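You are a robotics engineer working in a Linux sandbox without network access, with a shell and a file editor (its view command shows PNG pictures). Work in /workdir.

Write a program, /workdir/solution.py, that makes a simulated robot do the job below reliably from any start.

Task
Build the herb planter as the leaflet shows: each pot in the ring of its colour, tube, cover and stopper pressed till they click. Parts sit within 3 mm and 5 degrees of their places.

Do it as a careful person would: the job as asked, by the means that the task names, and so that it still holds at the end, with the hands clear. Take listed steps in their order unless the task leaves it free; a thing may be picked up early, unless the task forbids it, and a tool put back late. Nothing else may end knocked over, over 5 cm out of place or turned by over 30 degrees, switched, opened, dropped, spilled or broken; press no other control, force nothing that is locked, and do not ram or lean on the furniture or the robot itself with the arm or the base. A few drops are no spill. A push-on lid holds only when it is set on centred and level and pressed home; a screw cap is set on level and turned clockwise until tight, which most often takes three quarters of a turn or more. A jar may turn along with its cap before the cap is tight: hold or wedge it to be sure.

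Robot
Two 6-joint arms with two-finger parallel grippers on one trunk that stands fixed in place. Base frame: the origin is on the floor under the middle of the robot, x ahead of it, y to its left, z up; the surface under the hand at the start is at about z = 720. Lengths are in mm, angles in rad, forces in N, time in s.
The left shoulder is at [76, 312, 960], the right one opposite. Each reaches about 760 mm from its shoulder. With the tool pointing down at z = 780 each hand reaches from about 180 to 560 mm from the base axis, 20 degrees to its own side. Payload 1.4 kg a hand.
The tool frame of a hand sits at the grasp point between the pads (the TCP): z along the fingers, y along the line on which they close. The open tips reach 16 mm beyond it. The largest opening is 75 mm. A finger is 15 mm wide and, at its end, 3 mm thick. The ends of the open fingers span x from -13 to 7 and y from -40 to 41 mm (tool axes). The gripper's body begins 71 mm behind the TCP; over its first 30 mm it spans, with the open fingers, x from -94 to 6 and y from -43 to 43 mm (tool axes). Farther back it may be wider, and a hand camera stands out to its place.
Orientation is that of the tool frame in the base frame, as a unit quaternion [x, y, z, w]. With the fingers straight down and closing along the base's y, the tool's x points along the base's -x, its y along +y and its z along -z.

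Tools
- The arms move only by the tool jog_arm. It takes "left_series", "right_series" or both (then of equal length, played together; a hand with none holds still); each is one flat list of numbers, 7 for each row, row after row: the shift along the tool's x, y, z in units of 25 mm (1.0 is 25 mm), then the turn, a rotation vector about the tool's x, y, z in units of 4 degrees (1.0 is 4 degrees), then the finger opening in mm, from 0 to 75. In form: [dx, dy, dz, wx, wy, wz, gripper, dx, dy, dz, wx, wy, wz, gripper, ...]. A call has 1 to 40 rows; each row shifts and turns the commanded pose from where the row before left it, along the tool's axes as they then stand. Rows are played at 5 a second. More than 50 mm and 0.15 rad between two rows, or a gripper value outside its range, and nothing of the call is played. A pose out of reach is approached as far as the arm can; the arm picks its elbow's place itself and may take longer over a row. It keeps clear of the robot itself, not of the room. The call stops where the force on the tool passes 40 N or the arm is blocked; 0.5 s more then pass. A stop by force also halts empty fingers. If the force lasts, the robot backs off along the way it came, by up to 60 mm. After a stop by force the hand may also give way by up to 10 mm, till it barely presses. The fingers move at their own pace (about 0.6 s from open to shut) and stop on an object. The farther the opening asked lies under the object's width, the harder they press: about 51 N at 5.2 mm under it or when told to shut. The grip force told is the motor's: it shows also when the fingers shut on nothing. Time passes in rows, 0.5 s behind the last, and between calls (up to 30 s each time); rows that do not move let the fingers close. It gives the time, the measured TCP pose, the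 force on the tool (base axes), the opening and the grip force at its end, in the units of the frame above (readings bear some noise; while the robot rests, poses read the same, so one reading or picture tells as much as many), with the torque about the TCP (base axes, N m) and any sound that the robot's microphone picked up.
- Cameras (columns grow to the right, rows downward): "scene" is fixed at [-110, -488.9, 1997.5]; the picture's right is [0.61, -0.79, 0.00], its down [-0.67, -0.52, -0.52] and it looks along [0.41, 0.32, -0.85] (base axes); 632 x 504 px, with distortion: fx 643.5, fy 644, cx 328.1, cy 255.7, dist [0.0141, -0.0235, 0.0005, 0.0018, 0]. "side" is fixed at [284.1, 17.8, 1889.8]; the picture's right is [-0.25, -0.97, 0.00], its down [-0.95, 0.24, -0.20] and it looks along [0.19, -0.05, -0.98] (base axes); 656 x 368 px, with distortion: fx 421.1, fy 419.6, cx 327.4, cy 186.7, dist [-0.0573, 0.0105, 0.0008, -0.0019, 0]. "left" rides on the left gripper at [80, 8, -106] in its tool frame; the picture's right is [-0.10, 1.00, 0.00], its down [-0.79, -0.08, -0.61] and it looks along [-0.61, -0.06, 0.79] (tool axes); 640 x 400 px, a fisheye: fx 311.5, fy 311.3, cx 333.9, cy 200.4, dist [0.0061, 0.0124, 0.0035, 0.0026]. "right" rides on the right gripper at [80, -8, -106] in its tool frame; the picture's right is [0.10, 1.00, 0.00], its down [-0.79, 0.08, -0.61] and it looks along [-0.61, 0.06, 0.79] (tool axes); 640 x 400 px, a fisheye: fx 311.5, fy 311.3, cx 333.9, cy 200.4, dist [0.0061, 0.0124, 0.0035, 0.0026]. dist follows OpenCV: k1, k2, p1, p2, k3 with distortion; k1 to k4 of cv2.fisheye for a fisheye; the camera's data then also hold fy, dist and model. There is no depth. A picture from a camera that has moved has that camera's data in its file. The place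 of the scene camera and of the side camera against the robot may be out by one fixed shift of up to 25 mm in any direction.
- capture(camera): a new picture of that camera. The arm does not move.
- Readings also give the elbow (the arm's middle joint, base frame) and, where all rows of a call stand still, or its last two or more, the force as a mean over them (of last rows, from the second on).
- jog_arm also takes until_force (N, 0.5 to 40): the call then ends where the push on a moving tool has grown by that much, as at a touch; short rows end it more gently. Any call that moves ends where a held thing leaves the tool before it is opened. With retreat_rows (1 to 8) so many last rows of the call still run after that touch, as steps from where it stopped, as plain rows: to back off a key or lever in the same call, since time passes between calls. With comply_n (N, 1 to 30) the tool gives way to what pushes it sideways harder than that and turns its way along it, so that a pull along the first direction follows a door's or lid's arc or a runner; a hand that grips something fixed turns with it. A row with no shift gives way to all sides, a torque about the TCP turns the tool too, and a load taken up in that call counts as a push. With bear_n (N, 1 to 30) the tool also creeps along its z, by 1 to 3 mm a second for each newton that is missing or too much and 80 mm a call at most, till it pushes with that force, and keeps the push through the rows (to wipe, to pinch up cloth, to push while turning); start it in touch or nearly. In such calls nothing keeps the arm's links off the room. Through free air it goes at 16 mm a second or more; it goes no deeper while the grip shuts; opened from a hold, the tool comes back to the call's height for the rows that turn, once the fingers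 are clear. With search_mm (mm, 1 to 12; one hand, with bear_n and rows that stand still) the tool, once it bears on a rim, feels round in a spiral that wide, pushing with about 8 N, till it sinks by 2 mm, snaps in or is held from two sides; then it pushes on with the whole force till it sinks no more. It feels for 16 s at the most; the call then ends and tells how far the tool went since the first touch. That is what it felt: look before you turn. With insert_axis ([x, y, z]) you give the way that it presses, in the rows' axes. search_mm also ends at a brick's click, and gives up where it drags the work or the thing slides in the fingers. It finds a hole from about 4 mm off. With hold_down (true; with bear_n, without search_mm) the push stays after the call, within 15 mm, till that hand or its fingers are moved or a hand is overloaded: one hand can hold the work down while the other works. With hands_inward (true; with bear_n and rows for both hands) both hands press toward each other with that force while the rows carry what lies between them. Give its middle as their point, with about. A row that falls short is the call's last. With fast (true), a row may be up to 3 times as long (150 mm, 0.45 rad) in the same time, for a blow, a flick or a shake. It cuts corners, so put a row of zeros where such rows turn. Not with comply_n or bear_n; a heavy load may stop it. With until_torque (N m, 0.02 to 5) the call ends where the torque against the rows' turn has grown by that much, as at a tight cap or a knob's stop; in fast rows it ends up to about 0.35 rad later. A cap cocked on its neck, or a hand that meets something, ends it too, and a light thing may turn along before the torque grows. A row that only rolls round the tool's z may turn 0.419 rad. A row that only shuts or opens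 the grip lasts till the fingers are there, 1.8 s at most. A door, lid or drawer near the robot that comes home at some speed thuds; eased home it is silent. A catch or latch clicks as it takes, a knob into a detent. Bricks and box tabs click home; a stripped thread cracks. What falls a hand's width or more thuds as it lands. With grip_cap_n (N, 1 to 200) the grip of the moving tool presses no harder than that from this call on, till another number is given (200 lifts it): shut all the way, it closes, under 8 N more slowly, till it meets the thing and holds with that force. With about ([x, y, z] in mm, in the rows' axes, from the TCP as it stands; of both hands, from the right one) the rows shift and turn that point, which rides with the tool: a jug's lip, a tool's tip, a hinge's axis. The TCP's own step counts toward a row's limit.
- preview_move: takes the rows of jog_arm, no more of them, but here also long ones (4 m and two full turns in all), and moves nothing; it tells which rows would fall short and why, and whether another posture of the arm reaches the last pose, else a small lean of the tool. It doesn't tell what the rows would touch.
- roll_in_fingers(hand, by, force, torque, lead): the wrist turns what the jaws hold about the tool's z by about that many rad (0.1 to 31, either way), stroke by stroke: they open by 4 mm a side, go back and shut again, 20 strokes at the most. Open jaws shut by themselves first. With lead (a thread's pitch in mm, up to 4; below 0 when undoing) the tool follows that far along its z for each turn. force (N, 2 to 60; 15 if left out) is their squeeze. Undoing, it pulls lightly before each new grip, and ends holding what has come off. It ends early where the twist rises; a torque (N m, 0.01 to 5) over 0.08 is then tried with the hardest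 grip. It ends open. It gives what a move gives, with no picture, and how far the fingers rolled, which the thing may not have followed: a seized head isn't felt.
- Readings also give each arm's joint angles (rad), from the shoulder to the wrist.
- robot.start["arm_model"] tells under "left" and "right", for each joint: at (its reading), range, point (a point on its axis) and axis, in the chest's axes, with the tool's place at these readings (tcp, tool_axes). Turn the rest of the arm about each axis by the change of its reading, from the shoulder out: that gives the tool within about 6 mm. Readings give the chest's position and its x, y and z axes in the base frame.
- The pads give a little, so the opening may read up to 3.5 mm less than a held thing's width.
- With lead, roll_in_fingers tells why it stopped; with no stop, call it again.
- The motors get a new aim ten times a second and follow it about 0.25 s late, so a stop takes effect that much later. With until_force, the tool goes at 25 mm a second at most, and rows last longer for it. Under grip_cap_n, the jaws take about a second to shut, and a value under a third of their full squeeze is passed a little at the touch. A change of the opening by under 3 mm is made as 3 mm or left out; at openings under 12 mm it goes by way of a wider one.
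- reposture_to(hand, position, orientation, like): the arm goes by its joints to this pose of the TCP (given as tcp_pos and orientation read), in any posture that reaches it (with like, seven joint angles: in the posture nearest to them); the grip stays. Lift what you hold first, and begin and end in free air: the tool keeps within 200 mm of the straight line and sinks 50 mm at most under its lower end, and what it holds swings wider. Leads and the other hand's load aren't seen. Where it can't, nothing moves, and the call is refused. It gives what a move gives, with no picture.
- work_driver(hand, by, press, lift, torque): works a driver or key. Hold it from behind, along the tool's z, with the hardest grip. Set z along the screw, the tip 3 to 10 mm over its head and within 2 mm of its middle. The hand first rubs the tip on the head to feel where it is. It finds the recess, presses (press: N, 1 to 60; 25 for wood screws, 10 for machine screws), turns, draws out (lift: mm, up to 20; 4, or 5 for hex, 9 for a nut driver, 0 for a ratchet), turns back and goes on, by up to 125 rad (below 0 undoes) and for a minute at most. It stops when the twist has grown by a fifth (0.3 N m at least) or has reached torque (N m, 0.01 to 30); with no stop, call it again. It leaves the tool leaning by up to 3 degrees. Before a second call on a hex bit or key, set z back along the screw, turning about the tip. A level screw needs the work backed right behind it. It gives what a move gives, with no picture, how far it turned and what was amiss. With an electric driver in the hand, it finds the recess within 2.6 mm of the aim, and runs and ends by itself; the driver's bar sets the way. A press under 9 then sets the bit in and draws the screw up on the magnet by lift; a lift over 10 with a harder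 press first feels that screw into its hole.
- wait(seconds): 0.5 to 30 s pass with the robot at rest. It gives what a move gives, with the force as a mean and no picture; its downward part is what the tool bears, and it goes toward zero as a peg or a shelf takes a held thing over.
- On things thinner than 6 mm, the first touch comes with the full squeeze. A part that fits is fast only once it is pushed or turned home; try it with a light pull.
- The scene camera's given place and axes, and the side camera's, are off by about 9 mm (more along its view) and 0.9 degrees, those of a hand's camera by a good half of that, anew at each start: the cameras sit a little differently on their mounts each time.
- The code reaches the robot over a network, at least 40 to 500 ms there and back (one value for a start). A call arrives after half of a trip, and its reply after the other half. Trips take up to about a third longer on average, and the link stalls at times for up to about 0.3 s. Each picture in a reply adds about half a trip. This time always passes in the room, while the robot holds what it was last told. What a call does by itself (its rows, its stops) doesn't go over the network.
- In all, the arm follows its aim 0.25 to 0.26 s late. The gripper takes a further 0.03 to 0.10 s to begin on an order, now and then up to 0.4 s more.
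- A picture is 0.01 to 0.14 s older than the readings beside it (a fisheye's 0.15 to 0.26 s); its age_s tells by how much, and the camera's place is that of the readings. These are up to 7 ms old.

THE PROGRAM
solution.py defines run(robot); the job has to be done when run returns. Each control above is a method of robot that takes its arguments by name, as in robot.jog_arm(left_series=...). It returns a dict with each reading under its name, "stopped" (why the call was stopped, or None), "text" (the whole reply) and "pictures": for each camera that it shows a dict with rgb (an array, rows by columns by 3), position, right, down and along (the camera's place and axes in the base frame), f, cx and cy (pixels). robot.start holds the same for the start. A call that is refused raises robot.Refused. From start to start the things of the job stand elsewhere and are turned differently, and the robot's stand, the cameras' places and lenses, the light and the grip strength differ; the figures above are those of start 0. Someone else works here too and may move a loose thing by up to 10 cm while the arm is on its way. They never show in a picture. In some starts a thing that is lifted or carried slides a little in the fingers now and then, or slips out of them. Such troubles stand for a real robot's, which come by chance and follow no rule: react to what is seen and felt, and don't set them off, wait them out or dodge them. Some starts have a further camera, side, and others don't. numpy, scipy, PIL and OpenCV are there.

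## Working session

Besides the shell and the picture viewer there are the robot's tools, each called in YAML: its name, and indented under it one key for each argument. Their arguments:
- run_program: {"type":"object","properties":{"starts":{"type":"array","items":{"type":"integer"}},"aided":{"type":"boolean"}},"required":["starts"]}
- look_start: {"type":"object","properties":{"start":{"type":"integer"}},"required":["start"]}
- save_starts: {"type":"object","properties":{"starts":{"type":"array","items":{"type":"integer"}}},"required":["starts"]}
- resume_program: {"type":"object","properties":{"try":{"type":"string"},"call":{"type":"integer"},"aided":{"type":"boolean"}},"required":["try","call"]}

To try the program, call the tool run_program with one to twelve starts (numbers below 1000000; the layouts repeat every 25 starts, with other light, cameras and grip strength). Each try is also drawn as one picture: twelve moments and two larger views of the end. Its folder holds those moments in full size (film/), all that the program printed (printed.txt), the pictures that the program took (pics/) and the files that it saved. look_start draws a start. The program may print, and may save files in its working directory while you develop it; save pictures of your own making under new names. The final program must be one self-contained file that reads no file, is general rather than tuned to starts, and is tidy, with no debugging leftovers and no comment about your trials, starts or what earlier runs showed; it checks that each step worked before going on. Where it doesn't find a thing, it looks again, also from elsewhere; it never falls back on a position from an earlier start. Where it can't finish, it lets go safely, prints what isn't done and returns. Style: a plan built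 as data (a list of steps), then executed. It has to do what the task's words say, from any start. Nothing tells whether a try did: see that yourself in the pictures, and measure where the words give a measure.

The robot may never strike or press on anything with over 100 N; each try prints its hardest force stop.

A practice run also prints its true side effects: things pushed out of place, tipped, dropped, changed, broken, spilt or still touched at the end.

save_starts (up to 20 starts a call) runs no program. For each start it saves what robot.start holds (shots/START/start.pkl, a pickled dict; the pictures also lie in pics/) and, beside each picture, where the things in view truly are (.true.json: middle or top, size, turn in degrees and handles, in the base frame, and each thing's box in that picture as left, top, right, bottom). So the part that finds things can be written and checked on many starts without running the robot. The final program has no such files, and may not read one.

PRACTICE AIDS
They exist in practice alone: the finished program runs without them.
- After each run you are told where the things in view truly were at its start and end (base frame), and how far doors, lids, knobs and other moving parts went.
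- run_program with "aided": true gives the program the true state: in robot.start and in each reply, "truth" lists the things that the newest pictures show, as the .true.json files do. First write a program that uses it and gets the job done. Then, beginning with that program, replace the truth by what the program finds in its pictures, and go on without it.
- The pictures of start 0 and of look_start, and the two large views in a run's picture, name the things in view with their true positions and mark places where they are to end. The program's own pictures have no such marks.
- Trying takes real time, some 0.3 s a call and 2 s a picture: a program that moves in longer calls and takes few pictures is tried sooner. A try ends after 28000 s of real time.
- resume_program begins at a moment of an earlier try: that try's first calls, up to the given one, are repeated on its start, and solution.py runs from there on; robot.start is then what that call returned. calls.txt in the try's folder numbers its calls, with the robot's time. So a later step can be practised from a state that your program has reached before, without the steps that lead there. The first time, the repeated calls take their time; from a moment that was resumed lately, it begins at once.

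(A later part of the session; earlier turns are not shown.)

```bash
cd /workdir; cat src/p7*
```

```text
# ------------------------------------------------------------------------------------ looking, taking, letting go

# Places (x, y, z), headings and leans (degrees) from which the left camera sees its half of the table.
SURVEY = (((300, 300, 930), 0, -10), ((420, 220, 900), -80, 0), ((420, 380, 900), 80, 0), ((450, 300, 890), 0, 10),
          ((330, 130, 920), -35, 0))
WIDER_SURVEY = (((520, 150, 930), -110, 10), ((560, 330, 940), 20, 35), ((380, 480, 930), 120, 0), ((400, 40, 960), 30, 5),
                ((260, 200, 930), -100, 0), ((520, 60, 960), -30, 40))


def backed_off(mm):
    return lambda tools: tools @ shift(z=-mm)


def raised(mm):
    return lambda tools: shift(z=mm) @ tools


class Hands:
    """What the two arms can do with any thing."""

    def __init__(self, robot, bodies):
        self.arms = [Arm("right"), Arm("left")]
        self.scene = Scene(self.arms, bodies)
        self.driver, self.planner = Driver(robot, self.scene), Planner(self.scene)
        self.grasps, self.squeezes = {}, {}
        self.picture = self.taker = None
        self.front = np.inf  # the table is known to reach this near

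    def other(self, arm):
        return self.arms[arm is self.arms[0]]

    def move(self, arm, tool):
        goal = arm.reading_for(tool)
        path = self.planner.path(arm, goal) if joint_margin(goal) > 0 else None
        if path is None:
            raise Trouble(f"the {arm.name} arm has no clear path")
        self.driver.travel(arm, path)

    def park(self, arm):
        home = station(arm, *HOME)
        if norm(arm.tool[:3, 3] - home[:3, 3]) > 40:
            self.move(arm, home)

    # ---- looking

    def observe(self, arm, *wanted):
        """Take a picture and follow all that it shows; tells how well the first wanted thing is seen, from 0 to 1."""
        self.picture = picture = self.driver.look(arm)
        marks = {}
        for body in sorted((body for body in self.scene.known() if not body.fixed), key=lambda body: body not in wanted):
            marks[body] = self.scene.track(picture, body)
            if marks[body] is not None:
                body.misses = 0 if marks[body] else body.misses + 1
        trace("observe", arm.name, {b.name: m and round(float(m), 2) for b, m in marks.items() if m is not None or b in wanted})
        return marks.get(wanted[0]) or 0

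    def sweep(self, arm, stations):
        self.park(self.other(arm))
        arm.grip = arm.grip if arm in self.grasps else 75.0
        pictures = []
        for place in stations:
            goal = arm.reading_for(station(arm, *place))
            path = self.planner.path(arm, goal) if joint_margin(goal) > 0.05 else None
            if path:
                self.driver.travel(arm, path)
                pictures.append(self.driver.look(arm))
        return pictures

    def search(self, pictures, body, area=AREA):
        score = self.scene.search(pictures, body, area)
        self.driver.restore()
        body.misses *= not score
        trace("search", body.name, score, score and self.scene.where(body)[:3, 2:].T.ravel())
        return score

    def view(self, arm, body, point, distance, used, others=None, slant=0):
        """Bring a camera to where it sees a point of a body well; False if there is no such place."""
        others = [self.other(arm).tool] if others is None else others
        path = self.planner.path_to_view(arm, point, distance, used, body, others, 148 + 15 * self.driver.crowded, slant)
        if path:
            self.driver.travel(arm, path)
        return bool(path)

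    def locate(self, body):
        """Make sure of a thing's pose from several sides; if it isn't there, look round for it in ever wider circles."""
        arms, pictures, marks, score = sorted(self.arms, key=lambda arm: arm in self.grasps), [], [], 0
        if body.placed:
            centre = apply(self.scene.where(body), body.shape.centre)
            arms.sort(key=lambda arm: -arm.side * centre[1] + 2000 * (arm in self.grasps) - 900 * (arm is self.taker))
            self.taker = None
            for arm in arms:
                used = []
                if len(marks) < 3:
                    self.park(self.other(arm))
                while len(marks) < 3 and self.view(arm, body, centre, 170 + body.shape.radius / 2, used):
                    used.append(arm.tool)
                    marks.append(self.observe(arm, body))
                    pictures.append(self.picture)
                    if sum(mark > (SURE if body.round and not body.parent else 0) for mark in marks) == 2:
                        return
            if body.parent and any(marks):
                body.misses = 0
                return
            score = self.search(pictures, body, centre[:2, None] + [-150, 150])
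        for stations, arm in itertools.product((SURVEY, WIDER_SURVEY), arms):
            if score < (CONVINCING if body.round else 0.2):
                pictures += self.sweep(arm, stations)
                score = self.search(pictures, body)
        if not score and not (any(marks) and not body.misses):
            raise Trouble(f"the {body.name} is not to be seen")

    # ---- taking

    def choices(self, arm, body, where, grasps, ways, without=(), needed=1.0):
        """The grasps, in all their spins, that an arm can use on a body at a pose; the best first."""
        if body.round and abs(where[2, 2]) < 0.7:
            where = where @ turn(Z, np.arctan2(where[2, 1], where[2, 0]))
        spins = SPINS if body.round else np.eye(4)[None]
        obstacles = self.planner.obstacles(arm, [body, self.other(arm), *without])
        found = []
        for grasp in grasps:
            tools = where @ spins @ grasp.tool
            tools = tools[np.abs(tools[:, 2, 1]) < 0.72]
            if len(tools):
                ratings = self.planner.rate(arm, tools, grasp.opening, obstacles, ways, needed)
                found += [Choice(rating - grasp.cost - 2 * abs(tool[2, 1]), arm, grasp, tool)
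                          for rating, tool in zip(ratings, tools) if rating > -np.inf]
        return sorted(found, key=lambda choice: -choice.rating)

    def pick_choices(self, arm, body, grasps, without=()):
        """How a body can be picked up: with the fingers wide open or, where there is no room for that, less so."""
        where = self.scene.where(body)
        cramped = narrowed(shallower(grasps, 2.5), 8, 1.5) if abs(where[2, 2]) < 0.7 else []
        return self.choices(arm, body, where, grasps + narrowed(grasps, 10, 0.9) + cramped, (backed_off(55), raised(60)), without)

    def place_choices(self, arm, body, where, rise, grasps=None):
        """How a body can be brought down to a pose: by some grasps, or as it is held now."""
        if grasps is None:
            held = self.grasps[arm]._replace(tool=inv(body.local))
            return self.choices(arm, body, where, narrowed([held], 6), (backed_off(20), raised(rise - 5)), needed=-0.5)
        return self.choices(arm, body, where, narrowed(grasps, 7), (backed_off(35), raised(rise + 5)), needed=2.0)

    def approach(self, body, choice):
        """Bring the open fingers round a body by sight."""
        arm, grasp, scene, driver = choice.arm, choice.grasp, self.scene, self.driver
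        planned = choice.tool @ inv(grasp.tool)

        def target():
            now = scene.where(body)
            if norm(now[:3, 3] - planned[:3, 3]) > 25 or angle_between(now[:3, 2], planned[:3, 2]) > 20 * DEG:
                raise Trouble(f"the {body.name} has moved")
            return (spun_like(now, planned) if body.round else now) @ grasp.tool

        arm.grip, self.taker = grasp.opening, arm
        self.move(arm, target() @ shift(z=-55))
        if not self.observe(arm, body):
            raise Trouble(f"the {body.name} is not before the fingers")
        driver.straight(arm, arm.tool, target() @ shift(z=-28))
        if not self.observe(arm, body) and body.misses:
            raise Trouble(f"the {body.name} is not before the fingers")
        for _ in range(3):
            driver.straight(arm, arm.tool, target() @ shift(z=-8))
            driver.settle(arm, target(), target()[:3, 2], PAD, 1.6)
            if not self.observe(arm, body) and body.misses:
                raise Trouble(f"the {body.name} is not between the fingers")
            miss = apply(inv(arm.tool) @ target(), PAD) - PAD
            trace("take miss", body.name, miss)
            if np.all(np.abs(miss) < (2, 2.5, 2)):
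                break
        self.taker = None

    def take(self, body, choice, squeeze):
        """Go to a body and close the fingers on it."""
        arm, grasp, scene, driver = choice.arm, choice.grasp, self.scene, self.driver
        self.approach(body, choice)
        driver.set_grip(arm, 0, squeeze)
        trace("gripped", arm.opening, driver.reply[arm.name + "_grip_force"])
        if not max(1.5, grasp.width - 5) < arm.opening < (grasp.width + grasp.opening) / 2:
            driver.set_grip(arm, grasp.opening)
            raise Trouble(f"the grip on the {body.name} failed")
        scene.attach(body, arm, (1, 3, 1), (4, 2, 4))
        scene.expect(body, inv(grasp.tool), PAD, (30, 0.3, 30), (1.5, 60, 1.5))
        self.grasps[arm], self.squeezes[body] = grasp, squeeze

    def lift(self, arm, mm):
        self.driver.straight(arm, arm.tool, shift(z=mm) @ arm.tool)

    def holds(self, arm):
        return arm in self.grasps and arm.opening > max(1.5, self.grasps[arm].width - 7)

    def check_hold(self, arm, body, *others):
        """Look at a body in the fingers, where it may have slid."""
        self.scene.loosen(body, body.freedom(1))
        seen = self.observe(arm, body, *others)
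        trace("in hand", body.name, seen, untwist(self.grasps[arm].tool @ (spun_like(body.local, inv(self.grasps[arm].tool)) if body.round else body.local)))
        if not self.holds(arm):
            raise Trouble(f"the {body.name} has left the fingers")
        return seen

    def hand_over(self, body, grasps):
        """Pass a held body to the other hand, which takes it by one of the grasps; False if they cannot meet."""
        giver = body.parent
        taker = self.other(giver)
        held = self.grasps[giver]._replace(tool=inv(body.local))
        found = self.planner.meeting(body, giver, held, taker, grasps, 120 + 25 * self.driver.crowded)
        if found is None:
            return False
        _, offer, choice = found
        trace("meeting", found[0], offer[:3].T.ravel(), choice.tool[:3].T.ravel())
        self.park(taker)
        self.move(giver, offer)
        self.check_hold(giver, body)
        self.take(body, choice._replace(tool=giver.tool @ inv(offer) @ choice.tool), self.squeezes[body])
        self.release(giver, body, (12,))
        self.park(giver)
        self.check_hold(taker, body)
        return True

    # ---- letting go

    def release(self, arm, body, slacks=(20, 13, 7)):
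        """Open the fingers as far as there is room and draw them back."""
        width, obstacles = self.grasps.pop(arm).width, self.planner.obstacles(arm, [body])
        slack = next((slack for slack in slacks if self.planner.room(arm.tool[None], width + slack, obstacles)[0] > 2), slacks[-1])
        self.driver.relax(arm)
        self.driver.set_grip(arm, width + slack)
        self.scene.strain(arm)
        self.driver.straight(arm, arm.tool, arm.tool @ shift(z=-50))

    def set_down(self, arm, body, where):
        """Lower a held body till it rests at about the given pose."""
        planned = self.place_choices(arm, body, where, 45)
        if not planned:
            raise Trouble(f"the {body.name} cannot be set down there")
        where = planned[0].tool @ body.local

        def tool(height):
            return shift(z=height) @ where @ inv(body.local)

        self.move(arm, tool(45))
        self.check_hold(arm, body)
        self.driver.straight(arm, arm.tool, tool(12))
        self.driver.straight(arm, tool(12), tool(-5), speed=5)
        self.driver.rest()
        self.scene.lay(body, where, 5)
        self.release(arm, body)

    def free_spots(self, body, attitude, near, keep_clear=()):
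        """Poses in which a body with an attitude rests clear of all else on the table or a board, the nearest first."""
        scene = self.scene
        attitude = pose(-apply(attitude, body.shape.centre)) @ attitude
        points = apply(attitude, body.shape.points)
        obstacles = [(other.shape, scene.where(other)) for other in scene.known()
                     if other is not body and "board" not in other.name] + list(keep_clear)
        spots = box(np.arange(self.front + 45, 590, 15), np.arange(-500, 340, 15), (0,))
        for spot in spots[np.argsort(norm(spots[:, :2] - near[:2]))]:
            support = scene.ground(spot + frustum(0, 32, 0, 0, 8))[0]
            if np.ptp(support) == 0 and scene.ground(points + spot)[0].max() <= support[0] < TABLE + 20:
                where = pose(spot + Z * (support[0] - points[:, 2].min())) @ attitude
                if self.planner.gaps(where[None], body.shape.points, obstacles, False)[0] > (25 if body.round else 8):
                    yield where

    def put_down(self, arm, keep_clear=()):
        """Set what a hand holds down on a free spot, in any way that it can rest."""
        body = self.planner.carried(arm)[0]
        slender = body.round and body.shape.height > 2.5 * body.shape.corners[:, 0].max()
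        attitudes = [turn(Z, yaw) @ rest for rest, yaws in body.shape.rests[::-1 if slender else 1]
                     for yaw in yaws[::1 + len(yaws) // 8] if rest[2, 2] > -0.9]
        spots = [itertools.islice(self.free_spots(body, attitude, np.array([400, 260 * arm.side]), keep_clear), 0, 120, 12)
                 for attitude in attitudes]
        for where in itertools.chain.from_iterable(itertools.zip_longest(*spots)):
            if where is not None and self.place_choices(arm, body, where, 45):
                self.park(self.other(arm))
                self.set_down(arm, body, where)
                return
        raise Trouble(f"there is no place to put the {body.name} down")

    def note_loss(self, arm, body):
        """A body has fallen out of a hand; it will be looked for below it."""
        scene = self.scene
        del self.grasps[arm]
        where = scene.where(body)
        point = apply(where, body.shape.centre)
        rest = spun_like(body.shape.rests[0][0], where)
        scene.lay(body, pose((*point[:2], scene.ground(point[None])[0][0])) @ rest, 10)
        body.misses = 1
        self.driver.set_grip(arm, 30)
```

```bash
cd /workdir; sed -n 1,270p src/p8*
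```

```text
# ------------------------------------------------------------------------------------------------- the job

# host, seat: the part's place.  entry: how far above it the part begins to go in.  tips: its points that go in first.
# tight: it has little play there.  clicks: it has to be pressed home.  spare: how far above its seat it may be let go of.
# squeeze: N.  grasps: to put it in with; other_grasps: only to pick it up with.
Part = namedtuple("Part", "host seat entry tips tight clicks spare squeeze grasps other_grasps")
ORIGIN = np.zeros((1, 3))
PARTS = {
    "deck": Part("planter", shift(z=PLANTER_HEIGHT + DECK_THICKNESS - DECK_LIP), DECK_LIP,
                 box((-118, 118), (-51, 51), (-DECK_THICKNESS,)), True, False, 2, 200,
                 wall_grasps([((x, 47, 14), 0, abs(x - 5) / 40) for x in (5, -20, 30)], 14), []),
    "stopper": Part("deck", shift(*STOPPER_HOLE, -9.3), 9.3, ORIGIN, True, True, 0, 200, end_grasps(19.5, 27),
                    side_grasps((15, 27)) + lengthwise_grasps(23)),
    "tube": Part("deck", shift(*TUBE_HOLE, -60), 60, ORIGIN, True, True, 0, 200, end_grasps(70, 32),
                 side_grasps((35, 26), (22, 26), (46, 26), (10, 26))),
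    "float": Part("tube", shift(z=4), 82, ORIGIN, True, False, 7, 200, end_grasps(92.5, 14), side_grasps((20, 17))),
    "cover": Part("tube", shift(z=75), 11, ORIGIN, True, True, 0, 200, end_grasps(33, 34), side_grasps((14, 34), (22, 34))),
    **{colour + " pot": Part("deck", shift(*ring, -42), 42, ORIGIN, False, False, 2, 35, end_grasps(52.5, 54),
                             side_grasps((28, 43.5), (51, 54))) for colour, ring in RINGS.items()},
}
PLANTER_GRASPS = wall_grasps([((x, s * 55, 54), 0, abs(x) / 150) for x in (-70, 0, 70) for s in (1, -1)]
                             + [((s * 122, y, 54), 90, 0.6) for y in (-30, 0, 30) for s in (1, -1)], 6)
# Where fingertips can bear on a part that stands in its seat: on the tube's collar, on the others' tops.
PRESSES = {"stopper": narrowed(end_grasps(31, 0)[:5], 0), "tube": end_grasps(82.5, 26)[:5], "cover": narrowed(end_grasps(57, 0)[:5], 0)}
HOVER, GUIDING_FORCE, GRIPPED_FORCE, PRESS_FORCES = 20, 12, 24, (12, 20, 28, 35, 48)
Misfit = namedtuple("Misfit", "aside up angle")


def things():
    return [
        Body("pot board", board_shape(), ((330, 640), (50, 450)), slack=0.8, fixed=True, floor=TABLE, top=TABLE + 10),
        Body("parts board", board_shape(), ((330, 640), (-600, -150)), slack=0.8, fixed=True, floor=TABLE, top=TABLE + 10),
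        Body("planter", planter_shape(), slack=0.7, floor=TABLE),
        Body("cups", cups_shape(), fixed=True),
        Body("deck", deck_shape()),
        *(Body(colour + " pot", pot_shape(colour), slack=0.4) for colour in RINGS),
        Body("float", float_shape(), slack=0.3),
        Body("cover", cover_shape()),
        Body("tube", tube_shape(), ((250, 705), (-650, -130))),
        Body("stopper", stopper_shape()),
    ]


def between(start, end, count):
    """Poses along a straight slide on the table."""
    angle = wrap(yaw_of(end) - yaw_of(start))
    return np.array([pose(start[:3, 3] + (end - start)[:3, 3] * t, rot(Z * angle * t) @ start[:3, :3])
                     for t in np.linspace(0, 1, count)])


class Job(Hands):
    def __init__(self, robot):
        super().__init__(robot, things())

    def survey(self):
        scene, pictures = self.scene, []
        for arm in self.arms:
            views = self.sweep(arm, SURVEY)
            if not sum(scene.calibrate(picture) for picture in views):
                raise Trouble(f"the {arm.name} camera does not see its fingers")
            self.driver.restore()
            pictures += views
        self.sketch_boards(pictures)
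        loose = [body for body in scene.bodies.values() if not body.fixed]
        for body in loose:
            self.search(pictures, body, body.area)
        self.sketch_boards(pictures)
        for body in loose:
            if not body.placed:
                self.locate(body)
        fronts = [apply(body.local, body.shape.corners)[:, 0].min() for body in scene.known() if "board" in body.name]
        self.front = max(fronts, default=scene["planter"].local[0, 3] - 215) - 45

    def sketch_boards(self, pictures):
        for name, side in (("pot board", 1), ("parts board", -1)):
            self.scene.sketch([picture for picture in pictures if picture.arm.side == side], self.scene[name])
        self.scene.put(self.scene["cups"], self.scene["parts board"], np.eye(4), 0)
        self.driver.restore()

    # ---- bringing the planter within easy reach

    def berth(self):
        """The best place near the robot to slide the planter to, and the loose things that are in the way there."""
        scene, planter = self.scene, self.scene["planter"]
        start = scene.where(planter)
        others = [body for body in scene.known() if body is not planter and body.parent not in self.arms]
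        rim = planter.shape.points[planter.shape.points[:, 2] < 45]
        options = []
        for yaw, x, y in itertools.product((-90 * DEG, yaw_of(start)), (375, 395, 415, 440), range(-130, 110, 12)):
            goal = pose((x, y, TABLE), rot(Z * yaw))
            if apply(goal, planter.shape.corners)[:, 0].min() > self.front:
                cost = (x - 375) / 50 + abs(y + 10) / 200 + 0.3 * abs(wrap(yaw - yaw_of(start))) + 0.5 * abs(wrap(yaw + 90 * DEG))
                options.append((cost, goal))
        best = (np.inf, None, [])
        for cost, goal in sorted(options, key=lambda option: option[0]):
            if cost > best[0]:
                break
            blockers = []
            for body in others:
                gaps = self.planner.gaps(between(start, goal, 9), rim, [(body.shape, scene.where(body))], False, 50.0)
                if body.fixed:
                    cost += 0.05 * max(0, 15 - gaps[1:].min()) + 100 * (gaps[1:].min() < min(2, gaps[0] - 1))
                elif gaps[1:].min() < min(6, gaps[0] - 1) or gaps[-1] < 6:
                    cost += 3
                    blockers.append(body)
                else:
                    cost += (50 - gaps[-1]) / 60 + 0.05 * max(0, 15 - gaps[1:].min())
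            best = min(best, (cost, goal, blockers), key=lambda option: option[0])
        trace("berth", best[0], start[:3, 3], yaw_of(start) / DEG, best[1][:3, 3], yaw_of(best[1]) / DEG, [b.name for b in best[2]])
        return best[1:]

    def set_aside(self, body, keep_clear):
        """Put a thing down, as it lies, on the nearest free spot that is clear of some further obstacles."""
        self.locate(body)
        start, picks = self.scene.where(body), self.picks(body)[:12]
        for where in itertools.islice(self.free_spots(body, start, apply(start, body.shape.centre), keep_clear), 60):
            for choice in picks:
                if self.place_choices(choice.arm, body, where, 45, [choice.grasp]):
                    self.pick_up(body, choice)
                    self.set_down(choice.arm, body, where)
                    self.locate(body)
                    return
        raise Trouble(f"there is no room to set the {body.name} aside")

    def planter_pick(self, arms, goal):
        """The best way for one of some arms to take the planter and slide it to a goal; or None."""
        planter, options = self.scene["planter"], []
        track = between(self.scene.where(planter), goal, 4)[1:]
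        for arm in arms:
            obstacles = self.planner.obstacles(arm, [planter, self.scene["deck"], self.other(arm)])
            for choice in self.pick_choices(arm, planter, PLANTER_GRASPS):
                rating = self.planner.rate(arm, track @ choice.grasp.tool, 20, obstacles, [backed_off(50)]).min()
                options += [choice._replace(rating=choice.rating + rating)] * int(rating > -np.inf)
        return max(options, key=lambda option: option.rating, default=None)

    def lift_deck_clear(self, goal):
        """Hold the deck out of the way, if the other hand can slide the planter meanwhile."""
        deck = self.scene["deck"]
        self.locate(deck)
        for choice in self.picks(deck):
            if self.planter_pick([self.other(choice.arm)], goal):
                self.pick_up(deck, choice)
                return True
        return False

    def slide_planter(self, choice, goal):
        scene, planter, arm = self.scene, self.scene["planter"], choice.arm
        self.park(self.other(arm))
        self.take(planter, choice, 200)
        try:
            aims = arm.reading_for(between(scene.where(planter), goal, 16)[1:] @ inv(planter.local))
            self.driver.travel(arm, list(aims[joint_margin(aims) > 0]), speed=14, pause=2)
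        finally:
            self.driver.rest()
            scene.lay(planter, levelled(scene.where(planter), TABLE), 8)
            self.release(arm, planter)

    def draw_planter(self):
        scene, planter, deck = self.scene, self.scene["planter"], self.scene["deck"]
        for _ in range(8):
            for body in scene.known():
                if body.parent in self.arms and body is not deck:
                    self.put_down(body.parent)
                if body.misses and not body.parent and body is not planter:
                    self.locate(body)
            self.locate(planter)
            start = scene.where(planter)
            if apply(start, planter.shape.corners)[:, 0].max() < 505 and abs(start[1, 3] + 10) < 140:
                return
            goal, blockers = self.berth()
            way = [(planter.shape, T) for T in between(start, goal, 16)]
            choice = self.planter_pick([arm for arm in self.arms if arm not in self.grasps], goal)
            if blockers:
                if blockers != [deck] or not self.lift_deck_clear(goal):
                    self.set_aside(min(blockers, key=lambda body: body is deck), way)
            elif choice:
                self.slide_planter(choice, goal)
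            elif self.grasps:
                self.put_down(deck.parent, way)
            else:
                raise Trouble("the planter cannot be gripped")
        raise Trouble("the planter does not come near")

    # ---- fetching the parts

    def seat(self, body):
        part = PARTS[body.name]
        return self.scene.where(self.scene[part.host]) @ part.seat

    def misfit(self, body):
        """How far a part's tips are from their places, sideways and upward, and by which angle it is off."""
        off, tips = inv(self.seat(body)) @ self.scene.where(body), PARTS[body.name].tips
        miss = apply(off, tips) - tips
        angle = angle_between(off[:3, 2], Z) if body.round else norm(untwist(off)[3:])
        return Misfit(norm(miss[:, :2]).max(), miss[:, 2].max(), angle)

    def sits(self, body):
        """Whether a part is down in its seat, which then leaves it next to no play sideways."""
        if PARTS[body.name].clicks or not body.placed or body.misses:
            return body.locked
        aside, up, angle = self.misfit(body)
        if body.round:
            return -6 < up < 3.5 and aside < 6 and angle < 5 * DEG
        return abs(up) < 4.5 and angle < 6 * DEG and aside < 25

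    def depth(self, body):
        """How far a part has gone into its seat; 0 if it is elsewhere."""
        aside, up, angle = self.misfit(body)
        return max(0, PARTS[body.name].entry - up) if aside < 10 and up > -15 and angle < 15 * DEG else 0

    def seatings(self, arm, body, grasps=None):
        """How an arm can put a part in."""
        part = PARTS[body.name]
        return self.place_choices(arm, body, self.seat(body) @ shift(z=part.spare), part.entry + 30 - part.spare, grasps)

    def usable(self, arm, body):
        """The grasps by which an arm can put a part in, each costing the more the less easily it does so."""
        return [grasp._replace(cost=2 - choice.rating) for grasp in PARTS[body.name].grasps
                for choice in self.seatings(arm, body, [grasp])[:1]]

    def pick_up(self, body, choice):
        part = PARTS[body.name]
        self.park(self.other(choice.arm))
        self.take(body, choice, part.squeeze)
        self.lift(choice.arm, 50 + self.depth(body))
        if not self.check_hold(choice.arm, body):
            self.park(choice.arm)
            self.check_hold(choice.arm, body)

    def picks(self, body, without=()):
        """All the ways in which a free hand can pick a part up, the best first."""
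        part = PARTS[body.name]
        return sorted((choice for arm in self.arms if arm not in self.grasps
                       for choice in self.pick_choices(arm, body, part.other_grasps + part.grasps, without)),
                      key=lambda choice: -choice.rating)

    def best_pick(self, body, without=()):
        """The best way to pick a part up so that it can be put in, at once or after changing hands; or None."""
        usable = {arm: self.usable(arm, body) for arm in self.arms}
        direct = [choice for arm in self.arms for choice in self.pick_choices(arm, body, usable[arm], without)]
        options = sorted(direct, key=lambda choice: -choice.rating)[:1]
        if body.round and not (options and options[0].rating > 0):
            tried = set()
            for choice in self.picks(body, without):
                taker = self.other(choice.arm)
                if len(tried) < (6 if options else 16) and (choice.arm, id(choice.grasp.tool)) not in tried and usable[taker]:
                    tried.add((choice.arm, id(choice.grasp.tool)))
                    found = self.planner.meeting(body, choice.arm, choice.grasp, taker, usable[taker])
                    trace("option", choice.arm.name, round(choice.rating, 2), choice.grasp.tool[:3, 2:].T.ravel(), found and round(found[0], 2))
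                    if found:
                        options.append(choice._replace(rating=choice.rating + found[0] - 5))
        return max(options, key=lambda option: option.rating, default=None)

    def any_pick(self, body, without):
        """A way to pick a part up only to put it down in a better place; or None."""
        part = PARTS[body.name]
        grasps = part.grasps + part.other_grasps + skewed(part.other_grasps)
        grasps += [grasp._replace(opening=grasp.opening - 8, cost=grasp.cost + 1) for grasp in shallower(grasps, 3)]
        for needed in (1, -3):
            picks = [choice for arm in self.arms for choice in
                     self.choices(arm, body, self.scene.where(body), grasps, (backed_off(55), raised(40)), without, needed)]
            if picks:
                return max(picks, key=lambda choice: choice.rating)
        return None

    def fetch(self, body):
        """Pick a part up.  Where there is no other room, the fingers may nudge a part that lies beside it."""
        lying = [other for other in self.scene.known() if other.round and not other.parent and abs(other.local[2, 2]) < 0.5]
        choice = self.best_pick(body) or self.best_pick(body, lying) or self.any_pick(body, lying)
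        if choice is None:
```

```bash
cd /workdir; sed -n 271,520p src/p8*; cat src/p9*
```

```text
            raise Trouble(f"there is no way to grip the {body.name}")
        trace("fetch", body.name, choice.arm.name, choice.rating, choice.grasp.opening - choice.grasp.width, choice.tool[:3].T.ravel())
        self.pick_up(body, choice)

    # ---- putting the parts in

    def over_seat(self, body, height, like=None):
        """The tool's pose that holds a part at a height over its seat."""
        seat = self.seat(body)
        if body.round:
            seat = spun_like(seat, self.scene.where(body) if like is None else like)
        return seat @ shift(z=height) @ inv(body.local)

    def watch(self, body, lookers):
        """Look at a held part and its host with some cameras."""
        host = self.scene[PARTS[body.name].host]
        self.scene.strain(lookers[0])
        self.check_hold(lookers[0], body, host)
        for arm in lookers[1:]:
            self.observe(arm, body, host)
        base = self.scene["planter" if body.name == "deck" else "deck"]
        if base.misses > 1 and (body.round or self.misfit(body).up > DECK_LIP + 4):
            raise Trouble(f"the {base.name} is not where it was")

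    def touch_in(self, arm, body, lookers):
        """Get a round part started in its seat by light touches, correcting the aim by sight after each miss."""
        part, driver = PARTS[body.name], self.driver
        outward = unit((arm.tool[:3, 3] - link_frames(arm.side, arm.joints)[0][:3, 3]) * [1, 1, 0])
        bias = 0.0
        for attempt in range(12):
            spiral = 0.3 * max(0, attempt - 3) * rot(Z * 2.4 * attempt) @ X
            aim = pose(bias * outward + spiral) @ self.over_seat(body, part.entry)
            tip = body.local[:3, 3]
            driver.settle(arm, shift(z=HOVER) @ aim, -Z, tip, 0.8 if part.tight else 1.5, joints=SIDEWAYS_JOINTS)
            driver.plunge(arm, aim, HOVER + 4, 5)
            before = (inv(self.seat(body)) @ self.scene.where(body))[:3, 3] - Z * part.entry
            self.watch(body, lookers)
            trace("peck", body.name, attempt, "bias %.1f" % bias, before, (inv(self.seat(body)) @ self.scene.where(body))[:3, 3] - Z * part.entry,
                  "%.1f" % (self.misfit(body).angle / DEG), driver.reply[arm.name + "_force"])
            drift = (self.scene.where(body)[:3, 3] - apply(aim, tip)) @ outward
            if body.locked or self.misfit(body).aside < (2.3 if part.tight else 6) + 2.5 * (self.depth(body) > 3.5):
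                driver.push(arm, self.over_seat(body, part.entry - 11))
                self.watch(body, lookers)
                trace("  further", np.array(self.misfit(body)) / [1, 1, DEG] - [0, part.entry, 0], driver.reply[arm.name + "_force"])
                if self.depth(body) > 4.5 or body.locked:
                    return
            bias = np.clip(bias - 0.5 * (drift + bias), -4, 4)
            self.lift(arm, HOVER)
            if not self.seatings(arm, body):
                raise Trouble(f"the {body.name} has turned in the fingers")
        raise Trouble(f"the {body.name} does not go in")

    def slide_in(self, arm, body, lookers):
        """Dip one corner of the deck into the planter, slide it against the walls and let the other corners down."""
        tips, driver, planter = PARTS[body.name].tips, self.driver, self.scene["planter"]
        for corner in tips[[3, 1, 3, 2, 1, 0]]:
            toward = np.sign(corner) * [1, 1, 0]
            dip = pose(corner) @ pose(R=rot(np.cross(Z, 0.5 * DECK_LIP * toward / np.abs(corner)))) @ pose(-corner)
            inside, against, level = (self.seat(body) @ pose(mm * toward + Z * z) @ tilt @ inv(body.local)
                                      for mm, z, tilt in ((-7, 0, dip), (8, 0, dip), (8, -5, np.eye(4))))
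            driver.settle(arm, shift(z=HOVER) @ inside, -Z, apply(body.local, tips), 1.5, joints=SIDEWAYS_JOINTS)
            driver.plunge(arm, inside, HOVER + 4, 0)
            trace("dipped", (apply(inv(self.seat(body)) @ self.scene.where(body), tips) - tips).ravel())
            driver.straight(arm, inside, against, speed=5)
            driver.straight(arm, against, level, speed=5)
            driver.rest()
            flat = levelled(self.scene.where(body), self.seat(body)[2, 3] - 3)
            driver.push(arm, flat @ inv(body.local), -7 * Z, apply(body.local, 20 * Y))
            self.scene.loosen(planter, planter.freedom(4))
            self.watch(body, lookers)
            trace("level", (apply(inv(self.seat(body)) @ self.scene.where(body), tips) - tips).ravel(), driver.reply[arm.name + "_force"])
            if abs(self.misfit(body).up) < 4.5:
                driver.push(arm, flat @ inv(body.local))
                return
            driver.straight(arm, arm.tool, self.over_seat(body, DECK_LIP + HOVER))
            self.watch(body, lookers)
        raise Trouble(f"the {body.name} does not go in")

    def drive_home(self, arm, body):
        """Lower a part that has entered its seat, pushing harder where it stops short, till it rests, clicks or slides."""
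        part, driver = PARTS[body.name], self.driver
        force, height = 0, self.misfit(body).up
        while not body.locked and height > -6 and force <= (GRIPPED_FORCE if part.clicks and height < 8 else GUIDING_FORCE):
            driver.push(arm, self.over_seat(body, max(height - 16, part.spare - 4)), -force * Z, body.local[:3, 3])
            last, height = height, self.misfit(body).up
            trace("home", body.name, force, np.array(self.misfit(body)) / [1, 1, DEG], driver.reply[arm.name + "_force"])
            if not part.clicks and height < part.spare + 2:
                break
            force += 6 * (height > last - 2.5)
        if force:
            driver.push(arm, self.over_seat(body, height + 0.15 * force - 2))

    def press_home(self, body):
        """Press on a part that stands in its seat with the fingertips till it clicks."""
        scene, driver, part = self.scene, self.driver, PARTS[body.name]
        choices = [choice for arm in self.arms for choice in self.choices(arm, body, scene.where(body), PRESSES[body.name], [backed_off(55)])]
        if not choices:
            raise Trouble(f"there is no way to press the {body.name}")
        choice = max(choices, key=lambda choice: choice.rating)
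        arm, driver.pressed = choice.arm, body
        self.park(self.other(arm))
        self.approach(body, choice)
        above = arm.tool
        try:
            driver.set_grip(arm, 0)
            for force in itertools.takewhile(lambda _: not body.locked, PRESS_FORCES):
                driver.push(arm, shift(z=-4 - max(0, self.misfit(body).up)) @ above, -force * Z, PAD)
                trace("press", body.name, force, apply(inv(self.seat(body)) @ arm.tool, PAD), driver.reply[arm.name + "_force"])
        finally:
            driver.relax(arm)
            driver.set_grip(arm, choice.grasp.opening)
            driver.straight(arm, arm.tool, above @ shift(z=-50))
            if body.locked:
                scene.put(body, scene[part.host], spun_like(part.seat, body.local), spread(0.3, 0.3))
        if not body.locked:
            raise Trouble(f"the {body.name} does not click")

    def bring_watcher(self, arm, body):
        """Bring an arm's camera to where it sees the way of a part into its seat; False if there is no such place."""
        part = PARTS[body.name]
        holder = [self.over_seat(body, part.entry + height) for height in (-12, 25)]
        if body.round:
            point = apply(self.seat(body), Z * part.entry)
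        else:
            point = max(apply(self.seat(body), box((-126, 126), (0,), (-20,))), key=lambda end: arm.side * end[1])
        return self.view(arm, body, point, 210, [body.parent.tool], holder, slant=25)

    def insert(self, arm, body, planned):
        part, helper = PARTS[body.name], self.other(arm)
        self.park(helper)
        self.move(arm, self.over_seat(body, part.entry + 30, planned @ body.local))
        self.watch(body, [arm])
        lookers = [arm] + [helper] * (part.tight and self.bring_watcher(helper, body))
        trace("lookers", len(lookers))
        self.driver.straight(arm, arm.tool, self.over_seat(body, part.entry + HOVER))
        self.watch(body, lookers)
        if not self.seatings(arm, body):
            raise Trouble(f"the {body.name} has slid in the fingers")
        self.driver.pressed = body if part.clicks else None
        if body.round:
            self.touch_in(arm, body, lookers)
            if part.entry > 15:
                self.park(helper)
                lookers = [arm]
            self.drive_home(arm, body)
        else:
            self.slide_in(arm, body, lookers)
        self.watch(body, lookers)
        self.leave_in_seat(arm, body)
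        for looker in lookers:
            self.observe(looker, body, self.scene[part.host])
        trace("released", body.name, np.array(self.misfit(body)) / [1, 1, DEG])

    def leave_in_seat(self, arm, body):
        scene, part = self.scene, PARTS[body.name]
        trace("before release", body.name, np.array(self.misfit(body)) / [1, 1, DEG])
        scene.attach(body, scene[part.host], (1.5, 1.5, 1.5 + part.spare), 60 / body.shape.radius)
        if body.locked or body.round and not part.clicks and self.misfit(body).up < part.spare + 4:
            scene.put(body, scene[part.host], spun_like(part.seat, body.local), spread(0.3, 0.3) if body.locked else spread(1.2, 1.5))
        self.release(arm, body)

    def join_deck_and_planter(self):
        """From now on the planter is followed by way of the deck, which shows better."""
        scene, deck, planter = self.scene, self.scene["deck"], self.scene["planter"]
        scene.attach(deck, None, 0, 0)
        scene.put(planter, deck, inv(PARTS["deck"].seat), spread(0.5, 0.2))
        planter.fixed, deck.floor = True, TABLE + PLANTER_HEIGHT - DECK_LIP
        deck.top = deck.floor + DECK_THICKNESS
        scene.expect(deck, levelled(deck.local, deck.top), ORIGIN[0], (50, 50, 0.5), (0.2, 0.2, 20))

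    def fit(self, name):
        """Bring a part to its seat from wherever it is now."""
        body, base = self.scene[name], self.scene["planter" if name == "deck" else "deck"]
        for _ in range(8):
            if base.misses and body.parent is not base:
                self.locate(base)
            if body.parent in self.arms:
                arm = body.parent
                choices = self.seatings(arm, body)
                if body.misses > 1:
                    self.put_down(arm)
                elif choices:
                    self.insert(arm, body, choices[0].tool)
                elif not (body.round and self.hand_over(body, self.usable(self.other(arm), body))):
                    self.put_down(arm)
            elif not self.sits(body):
                self.locate(body)
                if PARTS[name].clicks and self.depth(body) > PARTS[name].entry - 6:
                    self.press_home(body)
                elif not self.sits(body):
                    self.fetch(body)
            else:
                if name == "deck":
                    self.join_deck_and_planter()
                return
        raise Trouble(f"the {name} does not come to sit")

    def check_deck(self):
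        """Measure anew whether the deck lies down in the planter, and lay it in again if it doesn't."""
        scene, deck, planter = self.scene, self.scene["deck"], self.scene["planter"]
        if planter.fixed:
            scene.loosen(deck, deck.doubt((1, 1, 4), (1.5, 1.5, 0.3)))
            self.locate(deck)
            trace("deck check", apply(scene.where(deck), PARTS["deck"].tips)[:, 2] - deck.floor, deck.misses)
            if apply(scene.where(deck), PARTS["deck"].tips)[:, 2].max() > deck.floor + 5:
                planter.fixed = False
                scene.lay(planter, levelled(scene.where(planter), TABLE), 5)
                self.locate(planter)
        self.fit("deck")

    def check_pots(self):
        for colour in RINGS:
            self.locate(self.scene[colour + " pot"])
            trace("pot check", colour, np.array(self.misfit(self.scene[colour + " pot"])) / [1, 1, DEG])
            self.fit(colour + " pot")

    def recover(self):
        """After trouble: note what has fallen out of a hand, and bring the hands into free air."""
        driver = self.driver
        driver.rest()
        for arm in list(self.grasps):
            body = next(iter(self.planner.carried(arm)), None)
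            if body is None:
                self.release(arm, None, (12,))
            elif body.locked:
                self.leave_in_seat(arm, body)
            elif not self.holds(arm):
                self.note_loss(arm, body)
        for arm in sorted(self.arms, key=lambda arm: arm in self.grasps):
            if arm in self.grasps:
                self.lift(arm, max(45, 25 + self.depth(self.planner.carried(arm)[0])))
            elif self.planner.room(arm.tool[None], arm.opening, self.planner.obstacles(arm), 30.0)[0] < 25:
                driver.straight(arm, arm.tool, arm.tool @ shift(z=-45))
        if self.planner.spacing(self.arms[0].tool[None], self.arms[1].tool)[0] < 220:
            self.park(min(self.arms, key=lambda arm: arm in self.grasps))

    def clear_away(self):
        """Put down whatever is still held and take the hands out of the way."""
        for arm in list(self.grasps):
            self.put_down(arm)
        for arm in self.arms:
            self.park(arm)


# ------------------------------------------------------------------------------------------------- the plan

Step = namedtuple("Step", "title action arguments")
ATTEMPTS = 6
PLAN = [
    Step("find the things", Job.survey, ()),
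    Step("draw the planter near", Job.draw_planter, ()),
    Step("lay the deck into the planter", Job.fit, ("deck",)),
    Step("press the stopper in", Job.fit, ("stopper",)),
    Step("press the tube in", Job.fit, ("tube",)),
    Step("stand the float in the tube", Job.fit, ("float",)),
    Step("press the cover on", Job.fit, ("cover",)),
    Step("set the orange pot in its ring", Job.fit, ("orange pot",)),
    Step("set the purple pot in its ring", Job.fit, ("purple pot",)),
    Step("set the yellow pot in its ring", Job.fit, ("yellow pot",)),
    Step("check that the deck still lies flat", Job.check_deck, ()),
    Step("check that the pots still sit", Job.check_pots, ()),
]
LAST_STEP = Step("take the hands away", Job.clear_away, ())


def carry_out(job, step):
    """Do a step, trying again after trouble; tells whether it got done."""
    for attempt in range(ATTEMPTS):
        try:
            if attempt:
                job.recover()
            step.action(job, *step.arguments)
            trace("DONE", step.title)
            return True
        except Exception as trouble:
            trace("TROUBLE", step.title, trouble, "" if isinstance(trouble, Trouble) else _tb.format_exc())
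            print(f"{step.title}: {trouble}")
    return False


def run(robot):
    job, steps = Job(robot), list(PLAN)
    while steps and carry_out(job, steps[0]):
        steps.pop(0)
    if not carry_out(job, LAST_STEP):
        steps.append(LAST_STEP)
    print("Not done: " + "; ".join(step.title for step in steps) if steps else "The planter is built.")
```

View /workdir/start0/pics/000_scene.png

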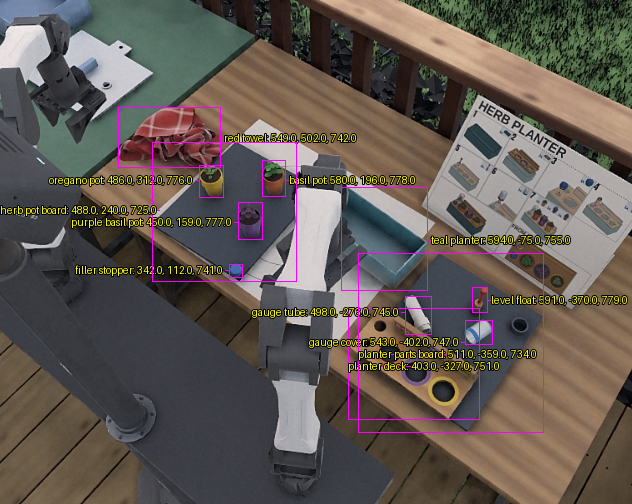

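```bash
cd /workdir; cat t_probe.py; cat lib.py; cat st.py; cat sm.py; ls runs | tail -12; cat rg.sh; cat t7.py
```

```text
def run(robot):
    import pickle
    job=Job(robot); R,L=job.arms; rng=np.random.default_rng(1); out=[]
    row=lambda a,b: np.r_[untwist(inv(a)@b)/np.repeat([25,4*DEG],3),40.]
    while len(out)<420:
        A=tool_pose((rng.uniform(330,450),rng.uniform(-120,60),rng.uniform(810,920)),rng.uniform(-120,120)*DEG,rng.uniform(0,60)*DEG)@turn(Z,rng.uniform(-2,2))
        if joint_margin(inverse(-1,A))<.15: continue
        B=tool_pose(A[:3,3]+rng.normal(0,45,3),rng.uniform(-120,120)*DEG,rng.uniform(0,60)*DEG)@turn(Z,rng.uniform(-2,2))
        d=unit(np.r_[rng.normal(0,.5),1,rng.normal(0,.3)])
        Bs=np.array([pose(d*mm)@B for mm in np.linspace(234,0,40)])
        if joint_margin(inverse(1,Bs)).min()<.1: continue
        l=[row(a,b) for a,b in zip([L.tool,*Bs],Bs)]; r=[row(R.tool,A)]+[row(A,A)]*39
        try: t=robot.preview_move(left_series=np.ravel(l).tolist(),right_series=np.ravel(r).tolist())['text']
        except robot.Refused as e: t='REFUSED '+str(e)
        out.append((A,Bs,t))
    pickle.dump(out,open('probe.pkl','wb'))
    for o in out[:3]: print(o[2][:500])
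import glob,pickle,json
for f in sorted(glob.glob('/workdir/src/p*.py')): exec(compile(open(f).read(),f,'exec'))
np.set_printoptions(precision=2,suppress=True,linewidth=200)
from sheet import sheet,lab,pics
def draw(pic,shape,T,screens=(),k=1,im=None,col=(0,255,0)):
    if im is None: im=cv2.resize(np.clip(255*(pic.rgb/255)**.7,0,255).astype(np.uint8),None,fx=k,fy=k,interpolation=cv2.INTER_CUBIC)
    e,_=pic.visible_edges(shape,T,screens)
    if len(e):
        for u,v in pic.trace(T,e)[0]: cv2.circle(im,(int(round((u+.5)*k*8-4)),int(round((v+.5)*k*8-4))),6,col,-1,cv2.LINE_AA,3)
    return im
def crop(pic,shape,T,screens=(),size=300,t=''):
    c=apply(T,shape.centre); uv=pic.project(c); r=max(20,1.15*shape.radius*311/norm(c)); k=size/2/r
    M=np.array([[k,0,size/2-k*uv[0]],[0,k,size/2-k*uv[1]]])
    im=cv2.warpAffine(np.clip(255*(pic.rgb/255)**.7,0,255).astype(np.uint8),M,(size,size),flags=cv2.INTER_CUBIC)
    e,_=pic.visible_edges(shape,T,screens)
    if len(e):
        for u,v in pic.trace(T,e)[0]@M[:,:2].T+M[:,2]: cv2.circle(im,(int(u*8),int(v*8)),6,(0,255,0),-1,cv2.LINE_AA,3)
    return lab(im,t)
def mount0(h):
    s=SIDE[h]; U,_,V=np.linalg.svd(np.array([[-.098*s,-.7866,-.610],[.9951,-.0785*s,-.059*s],[0,-.613,.790]])); return pose((79.5,7.65*s,-106.3),U@V)
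def calls(run):
    out=[]
    with open(f'/workdir/runs/{run}/calls.pkl','rb') as f:
        while True:
            try: out.append(pickle.load(f))
            except Exception: return out
TRUE={'planter':'teal planter','deck':'planter deck','orange pot':'basil pot','purple pot':'purple basil pot','yellow pot':'oregano pot','float':'level float','tube':'gauge tube','cover':'gauge cover','stopper':'filler stopper','pot board':'herb pot board','parts board':'planter parts board'}
def truth0(s):
    T={}
    for f in glob.glob(f'/workdir/shots/{s%25}/pics/*.true.json'):
        for t in json.load(open(f))['things']: T[t['name']]=t
    return T
def replay(run):
    arms=[Arm('left'),Arm('right')]; sc=Scene(arms,things()); P=[]
    for k,a,r in calls(run):
        if 'time_s' in r:
            for arm in arms: sc.follow(arm,joints_from_reading(arm.side,r[arm.name+'_joint angles'])); arm.opening=r[arm.name+'_gripper_width']
        if k=='capture': P.append(Picture(r['pictures'][a['camera']],arms[a['camera']=='right']))
    return sc,P
def tracks(run):
    C=calls(run); out=[]; P={}
    SH={'PALM':PALM,'CAMERA_MOUNT':CAMERA_MOUNT,'F1':FINGERS[1],'F-1':FINGERS[-1],'FOREARM':FOREARM,'WRIST':WRIST,**{b.name:b.shape for b in things()}}
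    class T(dict):
        @property
        def pic(t):
            if t['n'] not in P: P[t['n']]=Picture(C[t['n']][2]['pictures'][t['arm']],Arm(t['arm']))
            return P[t['n']]
    with open(f'/workdir/runs/{run}/tracks.pkl','rb') as f:
        while True:
            try: t=T(pickle.load(f))
            except Exception: return out
            t['scr']=[(SH[n],P_,m) for n,P_,m in t['scr'] if n in SH]; t['shape']=SH.get(t['name']); t['run']=run; out.append(t)
# st.py RUN... : why calls were stopped
import pickle,sys,glob,re
for run in [r for a in sys.argv[1:] for r in sorted(glob.glob('/workdir/runs/'+a+('*' if '_' not in a else '')))]:
    f=open(run+'/calls.pkl','rb'); i=-1
    try:
        while True:
            k,a,r=pickle.load(f); i+=1; t=r.get('text','')
            m=re.search(r'(left|right) hand out of reach.*?\((.*?)\)',t)
            if k!='start' and (m or r.get('stopped')):
                h='left' if 'left_series' in a else 'right'
                print(run[-11:],i,h,len(a.get(h+'_series',[]))//7,r.get('stopped') or '',m[2] if m else '',[round(x) for x in r[h+'_tcp_pos']],r[h+'_joint angles'])
    except EOFError: pass
# sm.py RUN... : one-line-per-step summary
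import sys,re,glob
for run in [r for a in sys.argv[1:] for r in sorted(glob.glob('/workdir/runs/'+a+('*' if '_' not in a else '')))]:
    out=[];cur=[];p=0;lv=0
    for l in open(run+'/trace.txt'):
        m=re.match(r'\[(\d+)\] (\S+) ?(.*)',l)
        if not m:
            if 'Error' in l: cur.append('EXC '+l.strip()[:80])
            continue
        n,k,r=m.groups()
        if k=='peck': p+=1
        elif k=='level': lv+=1
        elif k=='fetch': cur.append('f'+re.search(r'(left|right)',r)[1][0])
        elif k=='meeting': cur.append('H')
        elif k=='press': cur.append('P'+r.split()[1])
        elif k=='lookers' and r=='1' and len(out)<7: cur.append('noW')
        elif k=='heard/stopped' and not r.startswith('snap None') and "['snap'] None" not in r: cur.append('<%s %s>'%(n,'left tool' if 'left the tool' in r else r[:50]))
        elif k=='TROUBLE': cur.append('!%s:%s'%(n,r[r.rindex('the '):][4:34].strip() if 'the ' in r else r))
        elif k=='DONE':
            w=r.split(); name={'find':'find','draw':'draw','lay':'deck','take':'end','check':'chk'}.get(w[0],w[2] if len(w)>2 else r)
            out.append('%s@%s %s%s'%(name,n,' '.join(cur),' p%d'%(p+lv) if p+lv else '')); cur=[];p=lv=0
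        elif k=='real': out.append(' '.join(cur)+r)
    print(run.split('/')[-1],' | '.join(o.strip() for o in out))
023_start2
023_start3
023_start8
024_start0
025_start10
025_start11
025_start13
025_start14
025_start2
025_start23
025_start3
025_start8
#!/bin/bash
# rg.sh RUN FROM TO [exclude-regex] [width]
awk -F'[][]' -v a=$2 -v b=$3 '$2>=a && $2<=b' /workdir/runs/$1/trace.txt | grep -v "\] chi\|candidate\|${4:-settle\|observe}" | sed 's/np.float64(\(-\?[0-9]*\.[0-9][0-9]\?\)[0-9e-]*)/\1/g; s/\(\.[0-9][0-9]\)[0-9]\+/\1/g; s/  */ /g' | cut -c1-${5:-170}
from lib import *
import sys
S=[]
for run in ['025_start2','025_start3','025_start8','025_start10','025_start11','025_start13','025_start23']:
    C=calls(run); T=truth0(int(run.split('start')[1])); yaw=T['planter parts board']['yaw']*DEG; k=0
    for t in tracks(run):
        if t['name']=='float' and t['parent'] is None and t['q'] and t['q']>.75 and t['n']>44 and norm(t['T'][:3,3])<260:
            r=next(C[i][2] for i in range(t['n'],0,-1) if 'time_s' in C[i][2]); h=t['arm']
            cam=forward(SIDE[h],joints_from_reading(SIDE[h],r[h+'_joint angles']))@mount0(h)
            W=spun_like(t['T'],inv(cam)@turn(Z,yaw))@shift(z=-10)
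            S.append((t.pic,W,t['scr']+[(t['shape'],t['T'],1.)],run[-2:]+':%d'%t['n'])); k+=1
    print(run,k)
pickle.dump([(p.__dict__,W,[(s.pieces,T,m) for s,T,m in scr],n) for p,W,scr,n in S[::max(1,len(S)//24)]],open('cups.pkl','wb'))
def cups(x2=83,y2=0,r1=13,i1=9.5,r2=19,i2=14,h=28):
    e=[]
    for c,ro,ri in (((0,0,h),r1,i1),((x2,y2,h),r2,i2)):
        e+=[round_edge(c,ro,(1,0),(0,1),(0,1),'slate',3),round_edge(c,ri,(-1,0),(0,1),(0,1),'slate',3)]
    return Shape([apply(shift(*c),frustum(10,r,h,r)) for c,r in (((0,0),r1),((x2,y2),r2))],e)
sh=cups()
sheet([crop(p,sh,W,scr,size=400,t=n) for p,W,scr,n in S[::max(1,len(S)//10)][:10]],5,'v/a.jpg')
```

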